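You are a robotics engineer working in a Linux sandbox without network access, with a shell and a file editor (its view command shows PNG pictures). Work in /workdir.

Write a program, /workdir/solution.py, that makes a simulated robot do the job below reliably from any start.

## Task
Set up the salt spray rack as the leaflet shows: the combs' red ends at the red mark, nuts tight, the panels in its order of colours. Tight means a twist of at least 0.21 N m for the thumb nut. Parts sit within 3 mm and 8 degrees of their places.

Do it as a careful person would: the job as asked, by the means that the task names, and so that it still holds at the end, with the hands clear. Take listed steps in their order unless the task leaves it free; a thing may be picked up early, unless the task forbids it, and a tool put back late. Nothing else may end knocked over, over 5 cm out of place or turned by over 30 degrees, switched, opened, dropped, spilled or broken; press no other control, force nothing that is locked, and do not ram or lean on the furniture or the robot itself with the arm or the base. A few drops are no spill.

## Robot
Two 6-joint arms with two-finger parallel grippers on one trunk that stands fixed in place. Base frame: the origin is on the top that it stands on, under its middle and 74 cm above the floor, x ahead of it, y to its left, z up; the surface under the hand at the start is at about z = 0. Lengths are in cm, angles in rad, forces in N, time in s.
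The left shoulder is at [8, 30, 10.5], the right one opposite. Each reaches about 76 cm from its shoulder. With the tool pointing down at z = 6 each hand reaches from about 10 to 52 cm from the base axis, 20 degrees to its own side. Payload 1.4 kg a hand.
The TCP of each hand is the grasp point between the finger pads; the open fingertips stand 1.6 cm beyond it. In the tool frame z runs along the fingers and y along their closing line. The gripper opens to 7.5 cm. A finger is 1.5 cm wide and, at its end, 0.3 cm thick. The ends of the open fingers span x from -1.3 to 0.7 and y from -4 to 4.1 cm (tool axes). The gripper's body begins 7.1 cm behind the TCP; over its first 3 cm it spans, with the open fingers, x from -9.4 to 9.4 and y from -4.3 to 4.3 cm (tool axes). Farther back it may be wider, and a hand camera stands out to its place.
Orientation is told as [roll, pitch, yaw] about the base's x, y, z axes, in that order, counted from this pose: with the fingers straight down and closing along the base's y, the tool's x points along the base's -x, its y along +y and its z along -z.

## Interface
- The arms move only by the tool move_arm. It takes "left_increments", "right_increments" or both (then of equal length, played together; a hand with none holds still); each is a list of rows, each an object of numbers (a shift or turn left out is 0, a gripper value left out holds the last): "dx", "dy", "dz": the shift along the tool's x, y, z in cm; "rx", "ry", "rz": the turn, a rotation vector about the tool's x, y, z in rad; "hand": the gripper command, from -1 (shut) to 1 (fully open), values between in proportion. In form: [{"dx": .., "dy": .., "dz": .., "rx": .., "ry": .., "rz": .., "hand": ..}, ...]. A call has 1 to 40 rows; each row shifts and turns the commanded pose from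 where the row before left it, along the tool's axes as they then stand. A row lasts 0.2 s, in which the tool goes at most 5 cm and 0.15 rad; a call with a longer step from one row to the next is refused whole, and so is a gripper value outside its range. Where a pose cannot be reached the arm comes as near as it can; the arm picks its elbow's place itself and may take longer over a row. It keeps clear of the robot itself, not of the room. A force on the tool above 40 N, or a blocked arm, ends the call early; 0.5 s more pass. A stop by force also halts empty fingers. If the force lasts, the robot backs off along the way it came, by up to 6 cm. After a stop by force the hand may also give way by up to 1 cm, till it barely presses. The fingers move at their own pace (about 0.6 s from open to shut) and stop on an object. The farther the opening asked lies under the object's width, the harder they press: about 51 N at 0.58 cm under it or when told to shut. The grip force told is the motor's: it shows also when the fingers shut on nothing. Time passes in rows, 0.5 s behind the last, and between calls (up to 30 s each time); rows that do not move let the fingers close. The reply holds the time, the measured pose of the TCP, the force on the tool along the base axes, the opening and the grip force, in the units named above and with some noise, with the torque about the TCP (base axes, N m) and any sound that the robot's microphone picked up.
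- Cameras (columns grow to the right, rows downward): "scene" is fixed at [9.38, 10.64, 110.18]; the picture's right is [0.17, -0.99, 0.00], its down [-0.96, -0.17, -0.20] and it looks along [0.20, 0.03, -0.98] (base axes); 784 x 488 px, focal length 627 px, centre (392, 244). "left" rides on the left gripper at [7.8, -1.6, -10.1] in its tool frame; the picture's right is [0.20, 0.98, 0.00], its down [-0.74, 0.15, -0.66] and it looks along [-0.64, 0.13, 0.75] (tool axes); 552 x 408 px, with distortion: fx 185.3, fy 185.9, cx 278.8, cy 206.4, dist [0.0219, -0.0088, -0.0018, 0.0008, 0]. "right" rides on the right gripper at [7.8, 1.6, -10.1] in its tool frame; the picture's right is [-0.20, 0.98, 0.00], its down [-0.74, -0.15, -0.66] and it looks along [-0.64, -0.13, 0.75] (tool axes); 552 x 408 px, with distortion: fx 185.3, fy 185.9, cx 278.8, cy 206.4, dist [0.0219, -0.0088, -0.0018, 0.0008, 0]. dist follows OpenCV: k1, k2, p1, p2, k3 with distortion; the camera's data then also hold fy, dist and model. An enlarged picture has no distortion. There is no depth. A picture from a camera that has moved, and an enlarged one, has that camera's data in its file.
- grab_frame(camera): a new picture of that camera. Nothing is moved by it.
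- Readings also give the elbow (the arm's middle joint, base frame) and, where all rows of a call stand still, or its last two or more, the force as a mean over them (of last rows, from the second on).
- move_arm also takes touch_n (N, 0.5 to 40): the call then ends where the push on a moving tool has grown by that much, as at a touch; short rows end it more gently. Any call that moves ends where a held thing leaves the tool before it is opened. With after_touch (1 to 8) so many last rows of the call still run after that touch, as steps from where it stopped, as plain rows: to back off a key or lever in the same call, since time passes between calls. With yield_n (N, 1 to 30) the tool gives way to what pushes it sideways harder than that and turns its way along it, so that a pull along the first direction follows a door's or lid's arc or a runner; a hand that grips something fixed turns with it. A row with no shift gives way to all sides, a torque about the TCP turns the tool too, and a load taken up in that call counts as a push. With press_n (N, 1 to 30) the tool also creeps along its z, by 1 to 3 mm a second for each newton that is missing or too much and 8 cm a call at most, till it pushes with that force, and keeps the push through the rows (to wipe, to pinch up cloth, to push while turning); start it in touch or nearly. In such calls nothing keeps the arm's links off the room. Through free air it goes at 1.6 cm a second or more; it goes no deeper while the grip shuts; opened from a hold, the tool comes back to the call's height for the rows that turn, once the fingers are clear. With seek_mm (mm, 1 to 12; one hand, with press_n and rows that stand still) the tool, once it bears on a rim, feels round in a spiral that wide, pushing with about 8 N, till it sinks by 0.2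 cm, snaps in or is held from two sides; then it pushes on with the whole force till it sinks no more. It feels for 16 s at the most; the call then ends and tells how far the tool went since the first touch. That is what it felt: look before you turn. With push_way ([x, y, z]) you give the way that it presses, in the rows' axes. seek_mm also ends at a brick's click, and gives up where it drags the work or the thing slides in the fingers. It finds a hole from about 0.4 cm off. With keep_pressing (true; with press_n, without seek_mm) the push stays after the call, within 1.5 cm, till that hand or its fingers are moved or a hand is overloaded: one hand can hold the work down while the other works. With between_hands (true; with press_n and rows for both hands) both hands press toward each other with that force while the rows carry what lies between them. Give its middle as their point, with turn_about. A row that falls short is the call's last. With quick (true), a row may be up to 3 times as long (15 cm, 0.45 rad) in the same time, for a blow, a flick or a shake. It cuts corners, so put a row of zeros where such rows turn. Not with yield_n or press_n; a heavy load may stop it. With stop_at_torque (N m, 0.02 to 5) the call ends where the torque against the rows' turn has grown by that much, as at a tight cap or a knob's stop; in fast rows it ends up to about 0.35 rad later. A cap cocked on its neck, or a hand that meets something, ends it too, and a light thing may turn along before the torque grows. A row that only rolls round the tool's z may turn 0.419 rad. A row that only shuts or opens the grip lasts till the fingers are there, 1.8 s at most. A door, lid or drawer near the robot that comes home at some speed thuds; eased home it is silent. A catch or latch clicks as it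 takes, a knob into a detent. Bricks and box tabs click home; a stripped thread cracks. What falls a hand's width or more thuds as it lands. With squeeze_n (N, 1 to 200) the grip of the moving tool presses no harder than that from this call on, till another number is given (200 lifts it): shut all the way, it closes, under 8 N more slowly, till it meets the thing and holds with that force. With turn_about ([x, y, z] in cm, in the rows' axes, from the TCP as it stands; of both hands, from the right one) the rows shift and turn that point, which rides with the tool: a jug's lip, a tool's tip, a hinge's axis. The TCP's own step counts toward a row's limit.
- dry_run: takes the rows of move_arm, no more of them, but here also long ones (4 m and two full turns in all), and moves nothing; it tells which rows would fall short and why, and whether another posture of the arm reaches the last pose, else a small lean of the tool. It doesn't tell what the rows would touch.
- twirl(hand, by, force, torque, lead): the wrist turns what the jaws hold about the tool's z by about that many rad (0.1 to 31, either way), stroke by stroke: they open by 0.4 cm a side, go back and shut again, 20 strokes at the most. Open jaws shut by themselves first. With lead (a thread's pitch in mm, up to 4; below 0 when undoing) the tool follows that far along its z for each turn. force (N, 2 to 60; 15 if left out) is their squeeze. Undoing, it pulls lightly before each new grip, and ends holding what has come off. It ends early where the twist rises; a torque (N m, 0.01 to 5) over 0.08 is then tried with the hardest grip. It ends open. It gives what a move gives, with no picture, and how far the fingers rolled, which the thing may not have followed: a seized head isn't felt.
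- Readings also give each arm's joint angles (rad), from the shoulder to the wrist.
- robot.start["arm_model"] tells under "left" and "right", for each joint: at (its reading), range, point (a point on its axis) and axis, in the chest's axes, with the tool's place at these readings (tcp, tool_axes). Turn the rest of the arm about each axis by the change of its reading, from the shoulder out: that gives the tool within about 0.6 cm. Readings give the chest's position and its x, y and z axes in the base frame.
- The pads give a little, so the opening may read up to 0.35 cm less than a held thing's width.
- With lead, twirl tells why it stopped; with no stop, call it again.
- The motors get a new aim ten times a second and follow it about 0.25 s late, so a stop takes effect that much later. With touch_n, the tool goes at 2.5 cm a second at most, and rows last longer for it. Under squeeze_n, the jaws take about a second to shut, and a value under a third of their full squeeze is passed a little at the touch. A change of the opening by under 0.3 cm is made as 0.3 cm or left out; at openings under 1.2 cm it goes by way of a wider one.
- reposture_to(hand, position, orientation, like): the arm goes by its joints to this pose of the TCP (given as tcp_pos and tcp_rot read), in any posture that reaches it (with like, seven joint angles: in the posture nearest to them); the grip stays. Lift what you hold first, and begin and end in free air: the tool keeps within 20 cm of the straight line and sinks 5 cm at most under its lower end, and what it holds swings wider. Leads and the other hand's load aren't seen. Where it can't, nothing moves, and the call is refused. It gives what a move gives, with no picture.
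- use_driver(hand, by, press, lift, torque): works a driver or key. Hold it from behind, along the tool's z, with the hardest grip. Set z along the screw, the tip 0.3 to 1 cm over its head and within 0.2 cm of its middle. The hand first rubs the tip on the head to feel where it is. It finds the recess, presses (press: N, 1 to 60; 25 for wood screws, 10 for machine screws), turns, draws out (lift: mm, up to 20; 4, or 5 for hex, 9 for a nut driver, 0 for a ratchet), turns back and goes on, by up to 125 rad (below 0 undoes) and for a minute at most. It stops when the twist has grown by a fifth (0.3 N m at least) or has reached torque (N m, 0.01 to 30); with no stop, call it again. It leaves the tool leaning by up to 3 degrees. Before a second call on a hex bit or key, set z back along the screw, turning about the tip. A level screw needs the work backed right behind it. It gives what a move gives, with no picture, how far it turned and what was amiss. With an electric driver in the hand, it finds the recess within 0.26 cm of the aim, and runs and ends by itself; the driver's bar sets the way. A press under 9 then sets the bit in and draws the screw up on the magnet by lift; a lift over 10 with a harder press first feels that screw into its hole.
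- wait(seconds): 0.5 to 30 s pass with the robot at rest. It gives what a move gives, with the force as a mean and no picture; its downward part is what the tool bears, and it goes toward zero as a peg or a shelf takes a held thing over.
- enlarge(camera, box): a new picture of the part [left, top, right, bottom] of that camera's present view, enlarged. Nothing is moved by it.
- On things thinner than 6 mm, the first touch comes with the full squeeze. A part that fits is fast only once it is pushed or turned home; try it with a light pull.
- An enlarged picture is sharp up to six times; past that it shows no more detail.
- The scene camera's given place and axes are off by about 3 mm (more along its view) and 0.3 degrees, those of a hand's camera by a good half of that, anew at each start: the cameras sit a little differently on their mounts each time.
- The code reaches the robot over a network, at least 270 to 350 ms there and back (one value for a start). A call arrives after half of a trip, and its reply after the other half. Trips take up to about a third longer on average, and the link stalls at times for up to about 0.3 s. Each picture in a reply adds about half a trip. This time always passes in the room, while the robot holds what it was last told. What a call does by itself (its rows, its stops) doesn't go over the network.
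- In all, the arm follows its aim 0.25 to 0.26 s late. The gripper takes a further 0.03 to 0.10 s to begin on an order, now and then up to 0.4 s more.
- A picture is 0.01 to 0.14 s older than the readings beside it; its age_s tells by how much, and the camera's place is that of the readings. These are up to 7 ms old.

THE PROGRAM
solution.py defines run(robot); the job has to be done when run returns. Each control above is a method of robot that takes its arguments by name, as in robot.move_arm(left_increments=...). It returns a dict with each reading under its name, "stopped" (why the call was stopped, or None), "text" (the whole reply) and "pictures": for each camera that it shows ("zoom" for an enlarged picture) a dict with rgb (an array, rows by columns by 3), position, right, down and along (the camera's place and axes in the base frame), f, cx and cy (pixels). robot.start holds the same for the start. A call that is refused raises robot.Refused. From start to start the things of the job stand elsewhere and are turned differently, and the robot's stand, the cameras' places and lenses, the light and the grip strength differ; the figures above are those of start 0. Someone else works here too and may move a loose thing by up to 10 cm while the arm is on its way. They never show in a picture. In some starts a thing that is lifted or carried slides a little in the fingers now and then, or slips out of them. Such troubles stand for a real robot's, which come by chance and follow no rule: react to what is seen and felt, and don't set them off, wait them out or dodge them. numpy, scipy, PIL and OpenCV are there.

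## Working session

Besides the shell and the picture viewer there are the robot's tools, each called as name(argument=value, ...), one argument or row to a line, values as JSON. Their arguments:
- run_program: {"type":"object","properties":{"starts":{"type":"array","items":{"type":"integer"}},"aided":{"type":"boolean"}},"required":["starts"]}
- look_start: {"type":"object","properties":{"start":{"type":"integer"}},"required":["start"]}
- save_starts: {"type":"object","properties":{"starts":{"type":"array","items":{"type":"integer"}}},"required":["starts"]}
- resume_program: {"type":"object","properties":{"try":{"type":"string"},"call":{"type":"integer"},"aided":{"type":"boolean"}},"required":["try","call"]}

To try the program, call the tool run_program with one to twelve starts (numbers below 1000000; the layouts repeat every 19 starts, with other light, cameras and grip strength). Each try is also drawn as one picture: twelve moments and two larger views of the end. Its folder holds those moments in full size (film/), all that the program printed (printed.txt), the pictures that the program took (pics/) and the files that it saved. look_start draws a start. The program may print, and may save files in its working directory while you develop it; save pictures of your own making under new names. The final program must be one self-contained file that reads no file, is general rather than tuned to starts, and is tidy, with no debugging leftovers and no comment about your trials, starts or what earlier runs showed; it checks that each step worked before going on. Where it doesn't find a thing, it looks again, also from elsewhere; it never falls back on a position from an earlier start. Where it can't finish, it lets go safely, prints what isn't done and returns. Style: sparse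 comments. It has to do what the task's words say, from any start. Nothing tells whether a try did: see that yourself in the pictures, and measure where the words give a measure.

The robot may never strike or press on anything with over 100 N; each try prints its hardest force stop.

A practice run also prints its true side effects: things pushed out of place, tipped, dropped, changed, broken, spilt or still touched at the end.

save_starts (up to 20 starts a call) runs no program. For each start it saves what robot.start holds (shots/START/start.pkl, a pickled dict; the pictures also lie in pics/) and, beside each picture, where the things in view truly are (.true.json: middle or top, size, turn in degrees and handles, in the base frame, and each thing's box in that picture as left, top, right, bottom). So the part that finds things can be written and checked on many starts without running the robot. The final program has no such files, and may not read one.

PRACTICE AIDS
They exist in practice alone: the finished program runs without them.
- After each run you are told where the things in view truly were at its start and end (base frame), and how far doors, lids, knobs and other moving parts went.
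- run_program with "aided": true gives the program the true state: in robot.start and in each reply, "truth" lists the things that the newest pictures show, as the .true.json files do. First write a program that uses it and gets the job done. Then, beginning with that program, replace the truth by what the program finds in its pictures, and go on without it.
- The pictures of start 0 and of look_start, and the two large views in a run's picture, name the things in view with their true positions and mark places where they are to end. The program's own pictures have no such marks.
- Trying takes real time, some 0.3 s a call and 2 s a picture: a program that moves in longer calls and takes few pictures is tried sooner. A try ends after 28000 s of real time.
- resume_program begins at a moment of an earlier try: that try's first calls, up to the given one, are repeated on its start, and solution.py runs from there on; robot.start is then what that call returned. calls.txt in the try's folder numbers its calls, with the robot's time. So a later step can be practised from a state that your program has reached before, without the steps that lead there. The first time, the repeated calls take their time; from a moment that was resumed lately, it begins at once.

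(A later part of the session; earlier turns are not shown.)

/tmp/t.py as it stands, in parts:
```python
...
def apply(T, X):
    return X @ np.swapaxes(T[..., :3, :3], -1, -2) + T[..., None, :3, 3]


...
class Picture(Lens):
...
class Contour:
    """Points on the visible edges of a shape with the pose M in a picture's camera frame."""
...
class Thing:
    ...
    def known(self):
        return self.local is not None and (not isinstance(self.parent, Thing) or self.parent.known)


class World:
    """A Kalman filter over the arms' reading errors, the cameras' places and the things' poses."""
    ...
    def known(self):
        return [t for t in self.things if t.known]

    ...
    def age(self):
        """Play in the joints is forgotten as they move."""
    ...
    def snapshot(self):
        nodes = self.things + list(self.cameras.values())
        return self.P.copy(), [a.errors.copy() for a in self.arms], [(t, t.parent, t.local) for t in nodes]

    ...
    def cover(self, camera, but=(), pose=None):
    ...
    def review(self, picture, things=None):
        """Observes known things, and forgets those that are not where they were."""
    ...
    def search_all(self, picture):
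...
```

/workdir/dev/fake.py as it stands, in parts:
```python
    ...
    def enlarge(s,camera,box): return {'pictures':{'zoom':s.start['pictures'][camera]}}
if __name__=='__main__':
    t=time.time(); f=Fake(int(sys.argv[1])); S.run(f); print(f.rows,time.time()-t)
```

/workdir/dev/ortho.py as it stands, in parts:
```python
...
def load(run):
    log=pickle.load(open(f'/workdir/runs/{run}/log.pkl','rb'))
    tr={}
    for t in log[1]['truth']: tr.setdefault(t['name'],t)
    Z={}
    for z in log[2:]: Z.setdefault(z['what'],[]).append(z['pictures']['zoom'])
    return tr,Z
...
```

run_program(
  starts=[0,2,5,7,8,10,15,17],
  aided=true,
)

```text
start 0: the program ran to its end; ended at 42 s after 31 calls; force stops 0; side effects: none; picture: runs/012_start0/film.png
truly, at the start (base frame, cm): rack base middle [27.7, 18.2, 2.5], turned -94.0 degrees; slotted comb middle [46.6, 37.8, 1.6], turned -103.0 degrees; clamp bar middle [34.9, -20.7, 0.5], turned 171.0 degrees; slotted comb middle [43.9, -2.0, 1.6], turned -90.0 degrees; clamp bar middle [6.5, -9.2, 0.5], turned 108.0 degrees; silver test panel middle [21.2, 47.1, 5.6], turned -61.0 degrees; red test panel middle [15.3, 57.6, 5.6], turned -61.0 degrees; gold test panel middle [25.1, 40.2, 5.6], turned -61.0 degrees; blue test panel middle [17.3, 54.1, 5.6], turned -61.0 degrees; black test panel middle [23.0, 43.9, 5.6], turned -61.0 degrees; green test panel middle [19.2, 50.6, 5.6], turned -61.0 degrees; fog cylinder middle [16.8, -8.6, 5.0], turned 79.0 degrees; fog funnel middle [37.3, -7.1, 4.7], turned 45.0 degrees; fog cylinder middle [25.6, -15.8, 5.0], turned 75.0 degrees; fog funnel middle [31.6, -30.7, 3.9], turned -169.0 degrees; thumb nut middle [23.7, -4.1, 0.8], turned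 -50.0 degrees
truly, at the end (base frame, cm): rack base middle [27.7, 18.2, 2.5], turned -94.0 degrees; slotted comb middle [46.6, 37.8, 1.6], turned -103.0 degrees; clamp bar middle [34.9, -20.7, 0.5], turned 171.0 degrees; slotted comb middle [43.9, -2.0, 1.6], turned -90.0 degrees; clamp bar middle [6.5, -9.2, 0.5], turned 108.0 degrees; silver test panel middle [21.2, 47.1, 5.6], turned -61.0 degrees; red test panel middle [15.3, 57.6, 5.6], turned -61.0 degrees; gold test panel middle [25.1, 40.2, 5.6], turned -61.0 degrees; blue test panel middle [17.3, 54.1, 5.6], turned -61.0 degrees; black test panel middle [23.0, 43.9, 5.6], turned -61.0 degrees; green test panel middle [19.2, 50.6, 5.6], turned -61.0 degrees; fog cylinder middle [16.8, -8.6, 5.0], turned 79.0 degrees; fog funnel middle [37.3, -7.1, 4.7], turned 45.0 degrees; fog cylinder middle [25.6, -15.8, 5.0], turned 75.0 degrees; fog funnel middle [31.6, -30.7, 3.9], turned -169.0 degrees; thumb nut middle [23.7, -4.1, 0.8], turned -50.0 degrees
[np.float64(-46.0), np.float64(82.0)] [array([0.57, 0.57, 0.82, 0.89, 0.75, 0.8 ]), array([0.5 , 0.63, 0.86, 0.95, 0.84, 0.8 ])]

start 2: the program ran to its end; ended at 40 s after 31 calls; force stops 0; side effects: none; picture: runs/012_start2/film.png
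truly, at the start (base frame, cm): rack base middle [33.5, 31.0, 2.5], turned -89.0 degrees; slotted comb middle [48.4, 43.5, 1.6], turned -90.0 degrees; clamp bar middle [31.3, 8.1, 0.5], turned 1.0 degrees; slotted comb middle [51.7, 20.5, 1.6], turned -89.0 degrees; clamp bar middle [44.5, 6.3, 0.5], turned -53.0 degrees; silver test panel middle [19.7, 59.1, 5.6], turned -65.0 degrees; red test panel middle [14.7, 70.0, 5.6], turned -65.0 degrees; gold test panel middle [23.1, 51.8, 5.6], turned -65.0 degrees; blue test panel middle [16.4, 66.4, 5.6], turned -65.0 degrees; black test panel middle [21.3, 55.8, 5.6], turned -65.0 degrees; green test panel middle [18.1, 62.7, 5.6], turned -65.0 degrees; fog cylinder middle [18.7, 23.7, 5.0], turned 48.0 degrees; fog funnel middle [22.9, 3.2, 3.9], turned 136.0 degrees; fog cylinder middle [22.2, -15.2, 5.0], turned 80.0 degrees; fog funnel middle [39.6, -4.3, 2.0], turned 135.0 degrees; thumb nut middle [1.4, 13.2, 0.8], turned 77.0 degrees
truly, at the end (base frame, cm): rack base middle [33.5, 31.0, 2.5], turned -89.0 degrees; slotted comb middle [48.4, 43.5, 1.6], turned -90.0 degrees; clamp bar middle [31.3, 8.1, 0.5], turned 1.0 degrees; slotted comb middle [51.7, 20.5, 1.6], turned -89.0 degrees; clamp bar middle [44.5, 6.3, 0.5], turned -53.0 degrees; silver test panel middle [19.7, 59.1, 5.6], turned -65.0 degrees; red test panel middle [14.7, 70.0, 5.6], turned -65.0 degrees; gold test panel middle [23.1, 51.8, 5.6], turned -65.0 degrees; blue test panel middle [16.4, 66.4, 5.6], turned -65.0 degrees; black test panel middle [21.3, 55.8, 5.6], turned -65.0 degrees; green test panel middle [18.1, 62.7, 5.6], turned -65.0 degrees; fog cylinder middle [18.7, 23.7, 5.0], turned 48.0 degrees; fog funnel middle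 [22.9, 3.2, 3.9], turned 136.0 degrees; fog cylinder middle [22.2, -15.2, 5.0], turned 80.0 degrees; fog funnel middle [39.6, -4.3, 2.0], turned 135.0 degrees; thumb nut middle [1.4, 13.2, 0.8], turned 77.0 degrees
[-45.0, np.float64(94.0)] [array([0.7 , 0.87, 0.94, 0.77, 0.19, 0.8 ]), array([0.32, 0.72, 0.94, 0.95, 0.82, 0.8 ])]

start 5: the program ran to its end; ended at 37 s after 31 calls; force stops 0; side effects: none; picture: runs/012_start5/film.png
truly, at the start (base frame, cm): rack base middle [33.4, 31.8, 2.5], turned -89.0 degrees; slotted comb middle [44.5, 47.5, 1.6], turned -90.0 degrees; clamp bar middle [56.0, 6.3, 0.5], turned -149.0 degrees; slotted comb middle [44.5, 12.5, 1.6], turned -90.0 degrees; clamp bar middle [15.6, 7.6, 0.5], turned -100.0 degrees; silver test panel middle [31.8, 63.2, 5.6], turned -96.0 degrees; red test panel middle [33.0, 75.2, 5.6], turned -96.0 degrees; gold test panel middle [31.0, 55.3, 5.6], turned -96.0 degrees; blue test panel middle [32.6, 71.2, 5.6], turned -96.0 degrees; black test panel middle [31.4, 59.6, 5.6], turned -96.0 degrees; green test panel middle [32.2, 67.2, 5.6], turned -96.0 degrees; fog cylinder middle [55.7, -8.0, 5.0], turned 90.0 degrees; fog cylinder middle [20.7, -9.7, 5.0], turned 162.0 degrees; fog funnel middle [26.4, -21.4, 3.9], turned -77.0 degrees; thumb nut middle [11.2, -1.1, 0.8], turned 84.0 degrees; thumb nut middle [24.9, -2.9, 0.8], turned -23.0 degrees
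truly, at the end (base frame, cm): rack base middle [33.4, 31.8, 2.5], turned -89.0 degrees; slotted comb middle [44.5, 47.5, 1.6], turned -90.0 degrees; clamp bar middle [56.0, 6.3, 0.5], turned -149.0 degrees; slotted comb middle [44.5, 12.5, 1.6], turned -90.0 degrees; clamp bar middle [15.6, 7.6, 0.5], turned -100.0 degrees; silver test panel middle [31.8, 63.2, 5.6], turned -96.0 degrees; red test panel middle [33.0, 75.2, 5.6], turned -96.0 degrees; gold test panel middle [31.0, 55.3, 5.6], turned -96.0 degrees; blue test panel middle [32.6, 71.2, 5.6], turned -96.0 degrees; black test panel middle [31.4, 59.6, 5.6], turned -96.0 degrees; green test panel middle [32.2, 67.2, 5.6], turned -96.0 degrees; fog cylinder middle [55.7, -8.0, 5.0], turned 90.0 degrees; fog funnel middle [27.6, 7.0, 3.9], turned -125.0 degrees; fog cylinder middle [20.7, -9.7, 5.0], turned 162.0 degrees; fog funnel middle [26.4, -21.4, 3.9], turned -77.0 degrees; thumb nut middle [24.9, -2.9, 0.8], turned -23.0 degrees
[-45.0, np.float64(86.0)] [array([0.51, 0.5 , 0.85, 0.91, 0.75, 0.8 ]), array([0.48, 0.85, 0.98, 0.95, 0.75, 0.53])]

start 7: the program ran to its end; ended at 37 s after 31 calls; force stops 0; side effects: none; picture: runs/012_start7/film.png
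truly, at the start (base frame, cm): rack base middle [22.1, -24.6, 2.5], turned -92.0 degrees; slotted comb middle [42.4, 6.2, 1.6], turned -109.0 degrees; clamp bar middle [44.8, -66.7, 0.5], turned -70.0 degrees; slotted comb middle [46.5, -32.7, 1.6], turned -91.0 degrees; clamp bar middle [11.1, -60.9, 0.5], turned -67.0 degrees; silver test panel middle [28.3, 5.5, 5.6], turned -79.0 degrees; red test panel middle [26.1, 17.3, 5.6], turned -79.0 degrees; gold test panel middle [29.7, -2.3, 5.6], turned -79.0 degrees; blue test panel middle [26.8, 13.4, 5.6], turned -79.0 degrees; black test panel middle [28.9, 1.9, 5.6], turned -79.0 degrees; green test panel middle [27.5, 9.5, 5.6], turned -79.0 degrees; fog cylinder middle [34.5, -47.8, 5.0], turned -109.0 degrees; fog funnel middle [39.3, -35.4, 3.9], turned -97.0 degrees; fog cylinder middle [31.2, -74.1, 5.0], turned -176.0 degrees; fog funnel middle [41.0, -71.7, 1.6], turned -55.0 degrees; thumb nut middle [6.8, -48.8, 0.8], turned 27.0 degrees
truly, at the end (base frame, cm): rack base middle [22.1, -24.6, 2.5], turned -92.0 degrees; slotted comb middle [42.4, 6.2, 1.6], turned -109.0 degrees; clamp bar middle [44.8, -66.7, 0.5], turned -70.0 degrees; slotted comb middle [46.5, -32.7, 1.6], turned -91.0 degrees; clamp bar middle [11.1, -60.9, 0.5], turned -67.0 degrees; silver test panel middle [28.3, 5.5, 5.6], turned -79.0 degrees; red test panel middle [26.1, 17.3, 5.6], turned -79.0 degrees; gold test panel middle [29.7, -2.3, 5.6], turned -79.0 degrees; blue test panel middle [26.8, 13.4, 5.6], turned -79.0 degrees; black test panel middle [28.9, 1.9, 5.6], turned -79.0 degrees; green test panel middle [27.5, 9.5, 5.6], turned -79.0 degrees; fog cylinder middle [34.5, -47.8, 5.0], turned -109.0 degrees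; fog funnel middle [39.3, -35.4, 3.9], turned -97.0 degrees; fog cylinder middle [31.2, -74.1, 5.0], turned -176.0 degrees; fog funnel middle [41.0, -71.7, 1.6], turned -55.0 degrees; thumb nut middle [6.8, -48.8, 0.8], turned 27.0 degrees
[np.float64(-84.0), np.float64(44.0)] [array([0.34, 0.77, 0.91, 0.8 , 0.91, 0.8 ]), array([0.6 , 0.59, 0.86, 0.89, 0.75, 0.73])]

start 8: the program ran to its end; ended at 40 s after 31 calls; force stops 0; side effects: none; picture: runs/012_start8/film.png
truly, at the start (base frame, cm): rack base middle [25.6, -20.7, 2.5], turned -106.0 degrees; slotted comb middle [43.3, 3.2, 1.6], turned -95.0 degrees; clamp bar middle [28.7, -69.7, 0.5], turned 97.0 degrees; slotted comb middle [46.8, -41.5, 1.6], turned -99.0 degrees; clamp bar middle [21.6, -49.3, 0.5], turned -178.0 degrees; silver test panel middle [21.3, 8.4, 5.6], turned -125.0 degrees; red test panel middle [28.3, 18.1, 5.6], turned -125.0 degrees; gold test panel middle [16.7, 1.8, 5.6], turned -125.0 degrees; blue test panel middle [26.0, 14.9, 5.6], turned -125.0 degrees; black test panel middle [19.2, 5.4, 5.6], turned -125.0 degrees; green test panel middle [23.6, 11.6, 5.6], turned -125.0 degrees; fog cylinder middle [4.9, -57.4, 5.0], turned 11.0 degrees; fog funnel middle [34.9, -51.7, 3.9], turned 23.0 degrees; fog cylinder middle [14.9, -59.3, 5.0], turned 24.0 degrees; fog funnel middle [41.3, -65.2, 3.9], turned 92.0 degrees; thumb nut middle [33.7, -43.8, 0.8], turned -72.0 degrees
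truly, at the end (base frame, cm): rack base middle [25.6, -20.7, 2.5], turned -106.0 degrees; slotted comb middle [43.3, 3.2, 1.6], turned -95.0 degrees; clamp bar middle [28.7, -69.7, 0.5], turned 97.0 degrees; slotted comb middle [46.8, -41.5, 1.6], turned -99.0 degrees; clamp bar middle [21.6, -49.3, 0.5], turned -178.0 degrees; silver test panel middle [21.3, 8.4, 5.6], turned -125.0 degrees; red test panel middle [28.3, 18.1, 5.6], turned -125.0 degrees; gold test panel middle [16.7, 1.8, 5.6], turned -125.0 degrees; blue test panel middle [26.0, 14.9, 5.6], turned -125.0 degrees; black test panel middle [19.2, 5.4, 5.6], turned -125.0 degrees; green test panel middle [23.6, 11.6, 5.6], turned -125.0 degrees; fog cylinder middle [4.9, -57.4, 5.0], turned 11.0 degrees; fog funnel middle [34.9, -51.7, 3.9], turned 23.0 degrees; fog cylinder middle [14.9, -59.3, 5.0], turned 24.0 degrees; fog funnel middle [41.3, -65.2, 3.9], turned 92.0 degrees; thumb nut middle [33.7, -43.8, 0.8], turned -72.0 degrees
[np.float64(-84.0), np.float64(46.0)] [array([0.6 , 0.57, 0.88, 0.58, 0.75, 0.8 ]), array([0.12, 0.64, 0.94, 0.95, 0.75, 0.8 ])]

start 10: the program ran to its end; ended at 37 s after 31 calls; force stops 0; side effects: none; picture: runs/012_start10/film.png
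truly, at the start (base frame, cm): rack base middle [30.9, -10.6, 2.5], turned -91.0 degrees; slotted comb middle [47.4, -1.1, 1.6], turned -91.0 degrees; clamp bar middle [24.1, -50.0, 0.5], turned -3.0 degrees; slotted comb middle [43.4, -21.7, 1.6], turned -87.0 degrees; clamp bar middle [45.1, -48.6, 0.5], turned 67.0 degrees; silver test panel middle [26.1, 19.5, 5.6], turned -73.0 degrees; red test panel middle [22.5, 31.0, 5.6], turned -73.0 degrees; gold test panel middle [28.5, 11.9, 5.6], turned -73.0 degrees; blue test panel middle [23.7, 27.2, 5.6], turned -73.0 degrees; black test panel middle [27.2, 16.0, 5.6], turned -73.0 degrees; green test panel middle [24.9, 23.3, 5.6], turned -73.0 degrees; fog cylinder middle [14.8, 2.9, 5.0], turned 15.0 degrees; fog funnel middle [22.7, -34.9, 3.9], turned -150.0 degrees; fog cylinder middle [14.2, -59.6, 5.0], turned 164.0 degrees; fog funnel middle [35.5, -58.2, 3.9], turned 49.0 degrees; thumb nut middle [17.2, -44.9, 0.8], turned -37.0 degrees
truly, at the end (base frame, cm): rack base middle [30.9, -10.6, 2.5], turned -91.0 degrees; slotted comb middle [47.4, -1.1, 1.6], turned -91.0 degrees; clamp bar middle [24.1, -50.0, 0.5], turned -3.0 degrees; slotted comb middle [43.4, -21.7, 1.6], turned -87.0 degrees; clamp bar middle [45.1, -48.6, 0.5], turned 67.0 degrees; silver test panel middle [26.1, 19.5, 5.6], turned -73.0 degrees; red test panel middle [22.5, 31.0, 5.6], turned -73.0 degrees; gold test panel middle [28.5, 11.9, 5.6], turned -73.0 degrees; blue test panel middle [23.7, 27.2, 5.6], turned -73.0 degrees; black test panel middle [27.2, 16.0, 5.6], turned -73.0 degrees; green test panel middle [24.9, 23.3, 5.6], turned -73.0 degrees; fog cylinder middle [14.8, 2.9, 5.0], turned 15.0 degrees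; fog funnel middle [22.7, -34.9, 3.9], turned -150.0 degrees; fog cylinder middle [14.2, -59.6, 5.0], turned 164.0 degrees; fog funnel middle [35.5, -58.2, 3.9], turned 49.0 degrees; thumb nut middle [17.2, -44.9, 0.8], turned -37.0 degrees
[np.float64(-76.0), np.float64(52.0)] [array([0.48, 0.67, 0.9 , 0.77, 0.75, 0.3 ]), array([0.45, 0.86, 0.95, 0.95, 0.75, 0.8 ])]

start 15: the program ran to its end; ended at 41 s after 31 calls; force stops 0; side effects: none; picture: runs/012_start15/film.png
truly, at the start (base frame, cm): rack base middle [20.1, -5.6, 2.5], turned 88.0 degrees; slotted comb middle [48.0, 7.4, 1.6], turned -87.0 degrees; slotted comb middle [44.5, -17.5, 1.6], turned -90.0 degrees; clamp bar middle [21.5, -26.6, 0.5], turned -121.0 degrees; silver test panel middle [34.1, 23.2, 5.6], turned -81.0 degrees; red test panel middle [32.3, 35.1, 5.6], turned -81.0 degrees; gold test panel middle [35.3, 15.3, 5.6], turned -81.0 degrees; blue test panel middle [32.9, 31.1, 5.6], turned -81.0 degrees; black test panel middle [34.6, 19.6, 5.6], turned -81.0 degrees; green test panel middle [33.5, 27.2, 5.6], turned -81.0 degrees; fog cylinder middle [36.9, 3.5, 5.0], turned -44.0 degrees; fog funnel middle [25.7, -50.9, 3.9], turned 155.0 degrees; fog cylinder middle [36.2, -7.9, 5.0], turned -30.0 degrees; fog funnel middle [37.9, -27.9, 3.9], turned -23.0 degrees; thumb nut middle [21.9, -36.7, 0.8], turned -104.0 degrees; thumb nut middle [18.7, -43.6, 0.8], turned 65.0 degrees
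truly, at the end (base frame, cm): rack base middle [20.1, -5.6, 2.5], turned 88.0 degrees; slotted comb middle [48.0, 7.4, 1.6], turned -87.0 degrees; clamp bar middle [56.1, -44.9, 0.5], turned -51.0 degrees; slotted comb middle [44.5, -17.5, 1.6], turned -90.0 degrees; clamp bar middle [21.5, -26.6, 0.5], turned -121.0 degrees; silver test panel middle [34.1, 23.2, 5.6], turned -81.0 degrees; red test panel middle [32.3, 35.1, 5.6], turned -81.0 degrees; gold test panel middle [35.3, 15.3, 5.6], turned -81.0 degrees; blue test panel middle [32.9, 31.1, 5.6], turned -81.0 degrees; black test panel middle [34.6, 19.6, 5.6], turned -81.0 degrees; green test panel middle [33.5, 27.2, 5.6], turned -81.0 degrees; fog cylinder middle [36.9, 3.5, 5.0], turned -44.0 degrees; fog funnel middle [25.7, -50.9, 3.9], turned 155.0 degrees; fog cylinder middle [36.2, -7.9, 5.0], turned -30.0 degrees; fog funnel middle [37.9, -27.9, 3.9], turned -23.0 degrees; thumb nut middle [21.9, -36.7, 0.8], turned -104.0 degrees
[np.float64(-62.0), 42.0] [array([0.29, 0.71, 0.89, 0.86, 0.75, 0.8 ]), array([0.42, 0.96, 0.94, 0.92, 0.75, 0.69])]

start 17: the program ran to its end; ended at 40 s after 31 calls; force stops 0; side effects: none; picture: runs/012_start17/film.png
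truly, at the start (base frame, cm): rack base middle [25.5, 25.4, 2.5], turned -82.0 degrees; slotted comb middle [45.9, 47.4, 1.6], turned -100.0 degrees; clamp bar middle [48.3, 13.5, 0.5], turned -3.0 degrees; slotted comb middle [44.2, 5.6, 1.6], turned -92.0 degrees; clamp bar middle [7.1, -9.7, 0.5], turned 123.0 degrees; silver test panel middle [17.4, 54.0, 5.6], turned -88.0 degrees; red test panel middle [17.0, 66.0, 5.6], turned -88.0 degrees; gold test panel middle [17.7, 46.0, 5.6], turned -88.0 degrees; blue test panel middle [17.1, 62.0, 5.6], turned -88.0 degrees; black test panel middle [17.6, 50.3, 5.6], turned -88.0 degrees; green test panel middle [17.3, 58.0, 5.6], turned -88.0 degrees; fog cylinder middle [35.4, 0.6, 5.0], turned 0.0 degrees; fog funnel middle [27.2, 0.0, 3.9], turned 68.0 degrees; fog cylinder middle [46.1, -23.8, 5.0], turned -55.0 degrees; fog funnel middle [27.4, -19.0, 3.9], turned 102.0 degrees; thumb nut middle [16.1, -1.1, 0.8], turned -160.0 degrees
truly, at the end (base frame, cm): rack base middle [25.5, 25.4, 2.5], turned -82.0 degrees; slotted comb middle [45.9, 47.4, 1.6], turned -100.0 degrees; clamp bar middle [48.3, 13.5, 0.5], turned -3.0 degrees; slotted comb middle [44.2, 5.6, 1.6], turned -92.0 degrees; clamp bar middle [7.1, -9.7, 0.5], turned 123.0 degrees; silver test panel middle [17.4, 54.0, 5.6], turned -88.0 degrees; red test panel middle [17.0, 66.0, 5.6], turned -88.0 degrees; gold test panel middle [17.7, 46.0, 5.6], turned -88.0 degrees; blue test panel middle [17.1, 62.0, 5.6], turned -88.0 degrees; black test panel middle [17.6, 50.3, 5.6], turned -88.0 degrees; green test panel middle [17.3, 58.0, 5.6], turned -88.0 degrees; fog cylinder middle [35.4, 0.6, 5.0], turned 0.0 degrees; fog funnel middle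 [27.2, 0.0, 3.9], turned 68.0 degrees; fog cylinder middle [46.1, -23.8, 5.0], turned -55.0 degrees; fog funnel middle [27.4, -19.0, 3.9], turned 102.0 degrees; thumb nut middle [16.1, -1.1, 0.8], turned -160.0 degrees
[-45.0, np.float64(90.0)] [array([0.72, 0.84, 0.95, 0.77, 0.75, 0.8 ]), array([0.29, 0.88, 0.92, 0.83, 0.75, 0.8 ])]
```

```bash
ls /workdir/runs
```

```text
002_start1
003_start2
004_start17
005_start4
005_start5
005_start8
006_start10
006_start3
007_start10
007_start3
008_start13
009_start5
010_start13
010_start8
011_start1
011_start16
012_start0
012_start10
012_start15
012_start17
012_start2
012_start5
012_start7
012_start8
```

```bash
cd /workdir/dev; cat > build.sh <<'E'
#!/bin/bash
cd /workdir/src; cat p[0-9]_*.py > /tmp/t.py
if [ -n "$1" ]; then cat /tmp/t.py /workdir/dev/$1 > /workdir/solution.py; fi
E
chmod +x build.sh; ./build.sh; cat > viz.py <<'E'
import sys; sys.path.insert(0,'/tmp')
from t import *
import t as TT
import pickle,time,glob
np.set_printoptions(precision=2,suppress=True,linewidth=200)
NAMES={'rack base':'base','slotted comb':'comb','clamp bar':'bar','thumb nut':'nut','fog cylinder':'cylinder','fog funnel':'funnel','funnel stand':'stand','panel block':'block'}
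def middle(t):
    V=apply(t.pose,np.vstack(t.shape.corners)); return (V.max(0)+V.min(0))/2
def overlay(w,p,k=1.5,things=None):
    im=cv2.resize(p.rgb,None,fx=k,fy=k,interpolation=cv2.INTER_CUBIC)
    for t in things or w.known():
        c=Contour(p,t.shape,inv(p.eye.pose)@t.pose,w.cover(p.eye,[t]))
        for u in c.U: im[int(u[1]*k),int(u[0]*k)]=(255,0,255)
    return im
def tile(ims,cols,name='s',width=None):
    if width: ims=[cv2.resize(i,(width,int(width*i.shape[0]/i.shape[1])),interpolation=cv2.INTER_AREA) for i in ims]
    H=max(i.shape[0] for i in ims); W=max(i.shape[1] for i in ims)
    g=[np.pad(i,((0,H-i.shape[0]),(0,W-i.shape[1]),(0,0))) for i in ims]
    while len(g)%cols: g.append(g[0]*0)
    cv2.imwrite(f'/workdir/view/{name}.png',np.vstack([np.hstack(g[i:i+cols]) for i in range(0,len(g),cols)])[:,:,::-1])
E
cat > t2.py <<'E'
from viz import *
def replay(f,verbose=False,show=()):
    start,log,truth=pickle.load(open(f,'rb'))
    class R: pass
    R.start=start; w=World(R); ims=[]; t0=time.time()
    for i,(name,data,qs) in enumerate(log):
        for a,q in zip(w.arms,qs): a.travel+=np.abs(q-a.q); a.q=q
        p=Picture(data,w.cameras[name]); w.age(); had=w.known()
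        seen=w.review(p); w.search_all(p)
        if verbose: print(i,name,'ok',sum(v is True for v in seen.values()),'BAD',[str(t) for t,v in seen.items() if v is False],'new',[str(t) for t in w.known() if t not in had],'lost',[str(t) for t in had if not t.known])
        if i in show: ims.append(overlay(w,p,1.2 if name!='scene' else 0.85))
    out=[]
    for t in w.things:
        if not t.known: out.append(f'{t}:MISSING'); continue
        c=[x for x in truth if NAMES.get(x['name'],'panel')==t.shape.name]
        if c:
            d=min((middle(t)-x['centre'] for x in c),key=norm)
            if norm(d)>0.45: out.append(f'{t}:{norm(d):.1f}')
    print(f.split('/')[-2],f'{time.time()-t0:.0f}s',out,[np.degrees(a.errors[:6]).round(1) for a in w.arms])
    if ims: tile(ims,3)
    return w
if __name__=='__main__':
    if len(sys.argv)>1: replay(glob.glob(f'../runs/012_start{sys.argv[1]}/log.pkl')[0],True,[int(x) for x in sys.argv[2:]])
    else:
        for f in sorted(glob.glob('../runs/012_*/log.pkl')): pickle.dump(replay(f).snapshot()[0],open('/tmp/x.pkl','wb'))
E
python3 t2.py 0 0 1 4 5 6 8 14 15 17
```

```text
0 scene ok 0 BAD [] new ['leaflet', 'funnel', 'funnel', 'cylinder', 'comb', 'comb', 'nut', 'nut', 'bar', 'bar'] lost []
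1 scene ok 2 BAD [] new [] lost []
2 scene ok 6 BAD [] new ['stand'] lost []
3 scene ok 0 BAD [] new [] lost []
4 scene ok 7 BAD [] new [] lost []
5 left ok 9 BAD [] new ['base', 'block', 'cylinder', 'panel', 'panel', 'panel', 'panel', 'panel', 'panel'] lost []
6 left ok 10 BAD [] new [] lost []
7 left ok 6 BAD [] new [] lost []
8 left ok 6 BAD [] new [] lost []
9 left ok 5 BAD ['stand'] new [] lost []
10 left ok 3 BAD [] new [] lost []
11 left ok 2 BAD [] new [] lost []
12 left ok 3 BAD [] new [] lost []
13 left ok 0 BAD [] new [] lost []
14 right ok 9 BAD ['funnel'] new [] lost []
15 right ok 6 BAD ['funnel'] new [] lost []
16 right ok 7 BAD [] new [] lost []
17 right ok 7 BAD ['panel', 'panel', 'panel', 'panel', 'panel', 'panel'] new [] lost []
18 right ok 0 BAD [] new [] lost []
19 right ok 7 BAD [] new [] lost []
012_start0 12s ['base:0.9', 'funnel:0.7', 'funnel:0.7', 'comb:0.7', 'comb:1.2', 'bar:0.5', 'panel:85.6', 'panel:89.5', 'panel:93.5', 'panel:97.4', 'panel:101.4', 'panel:105.3'] [array([ 0.6, -0.6,  0.6,  1. ,  0.8, -1.4]), array([ 1.7,  0. ,  0.2, -1. , -2.4,  0. ])]
```

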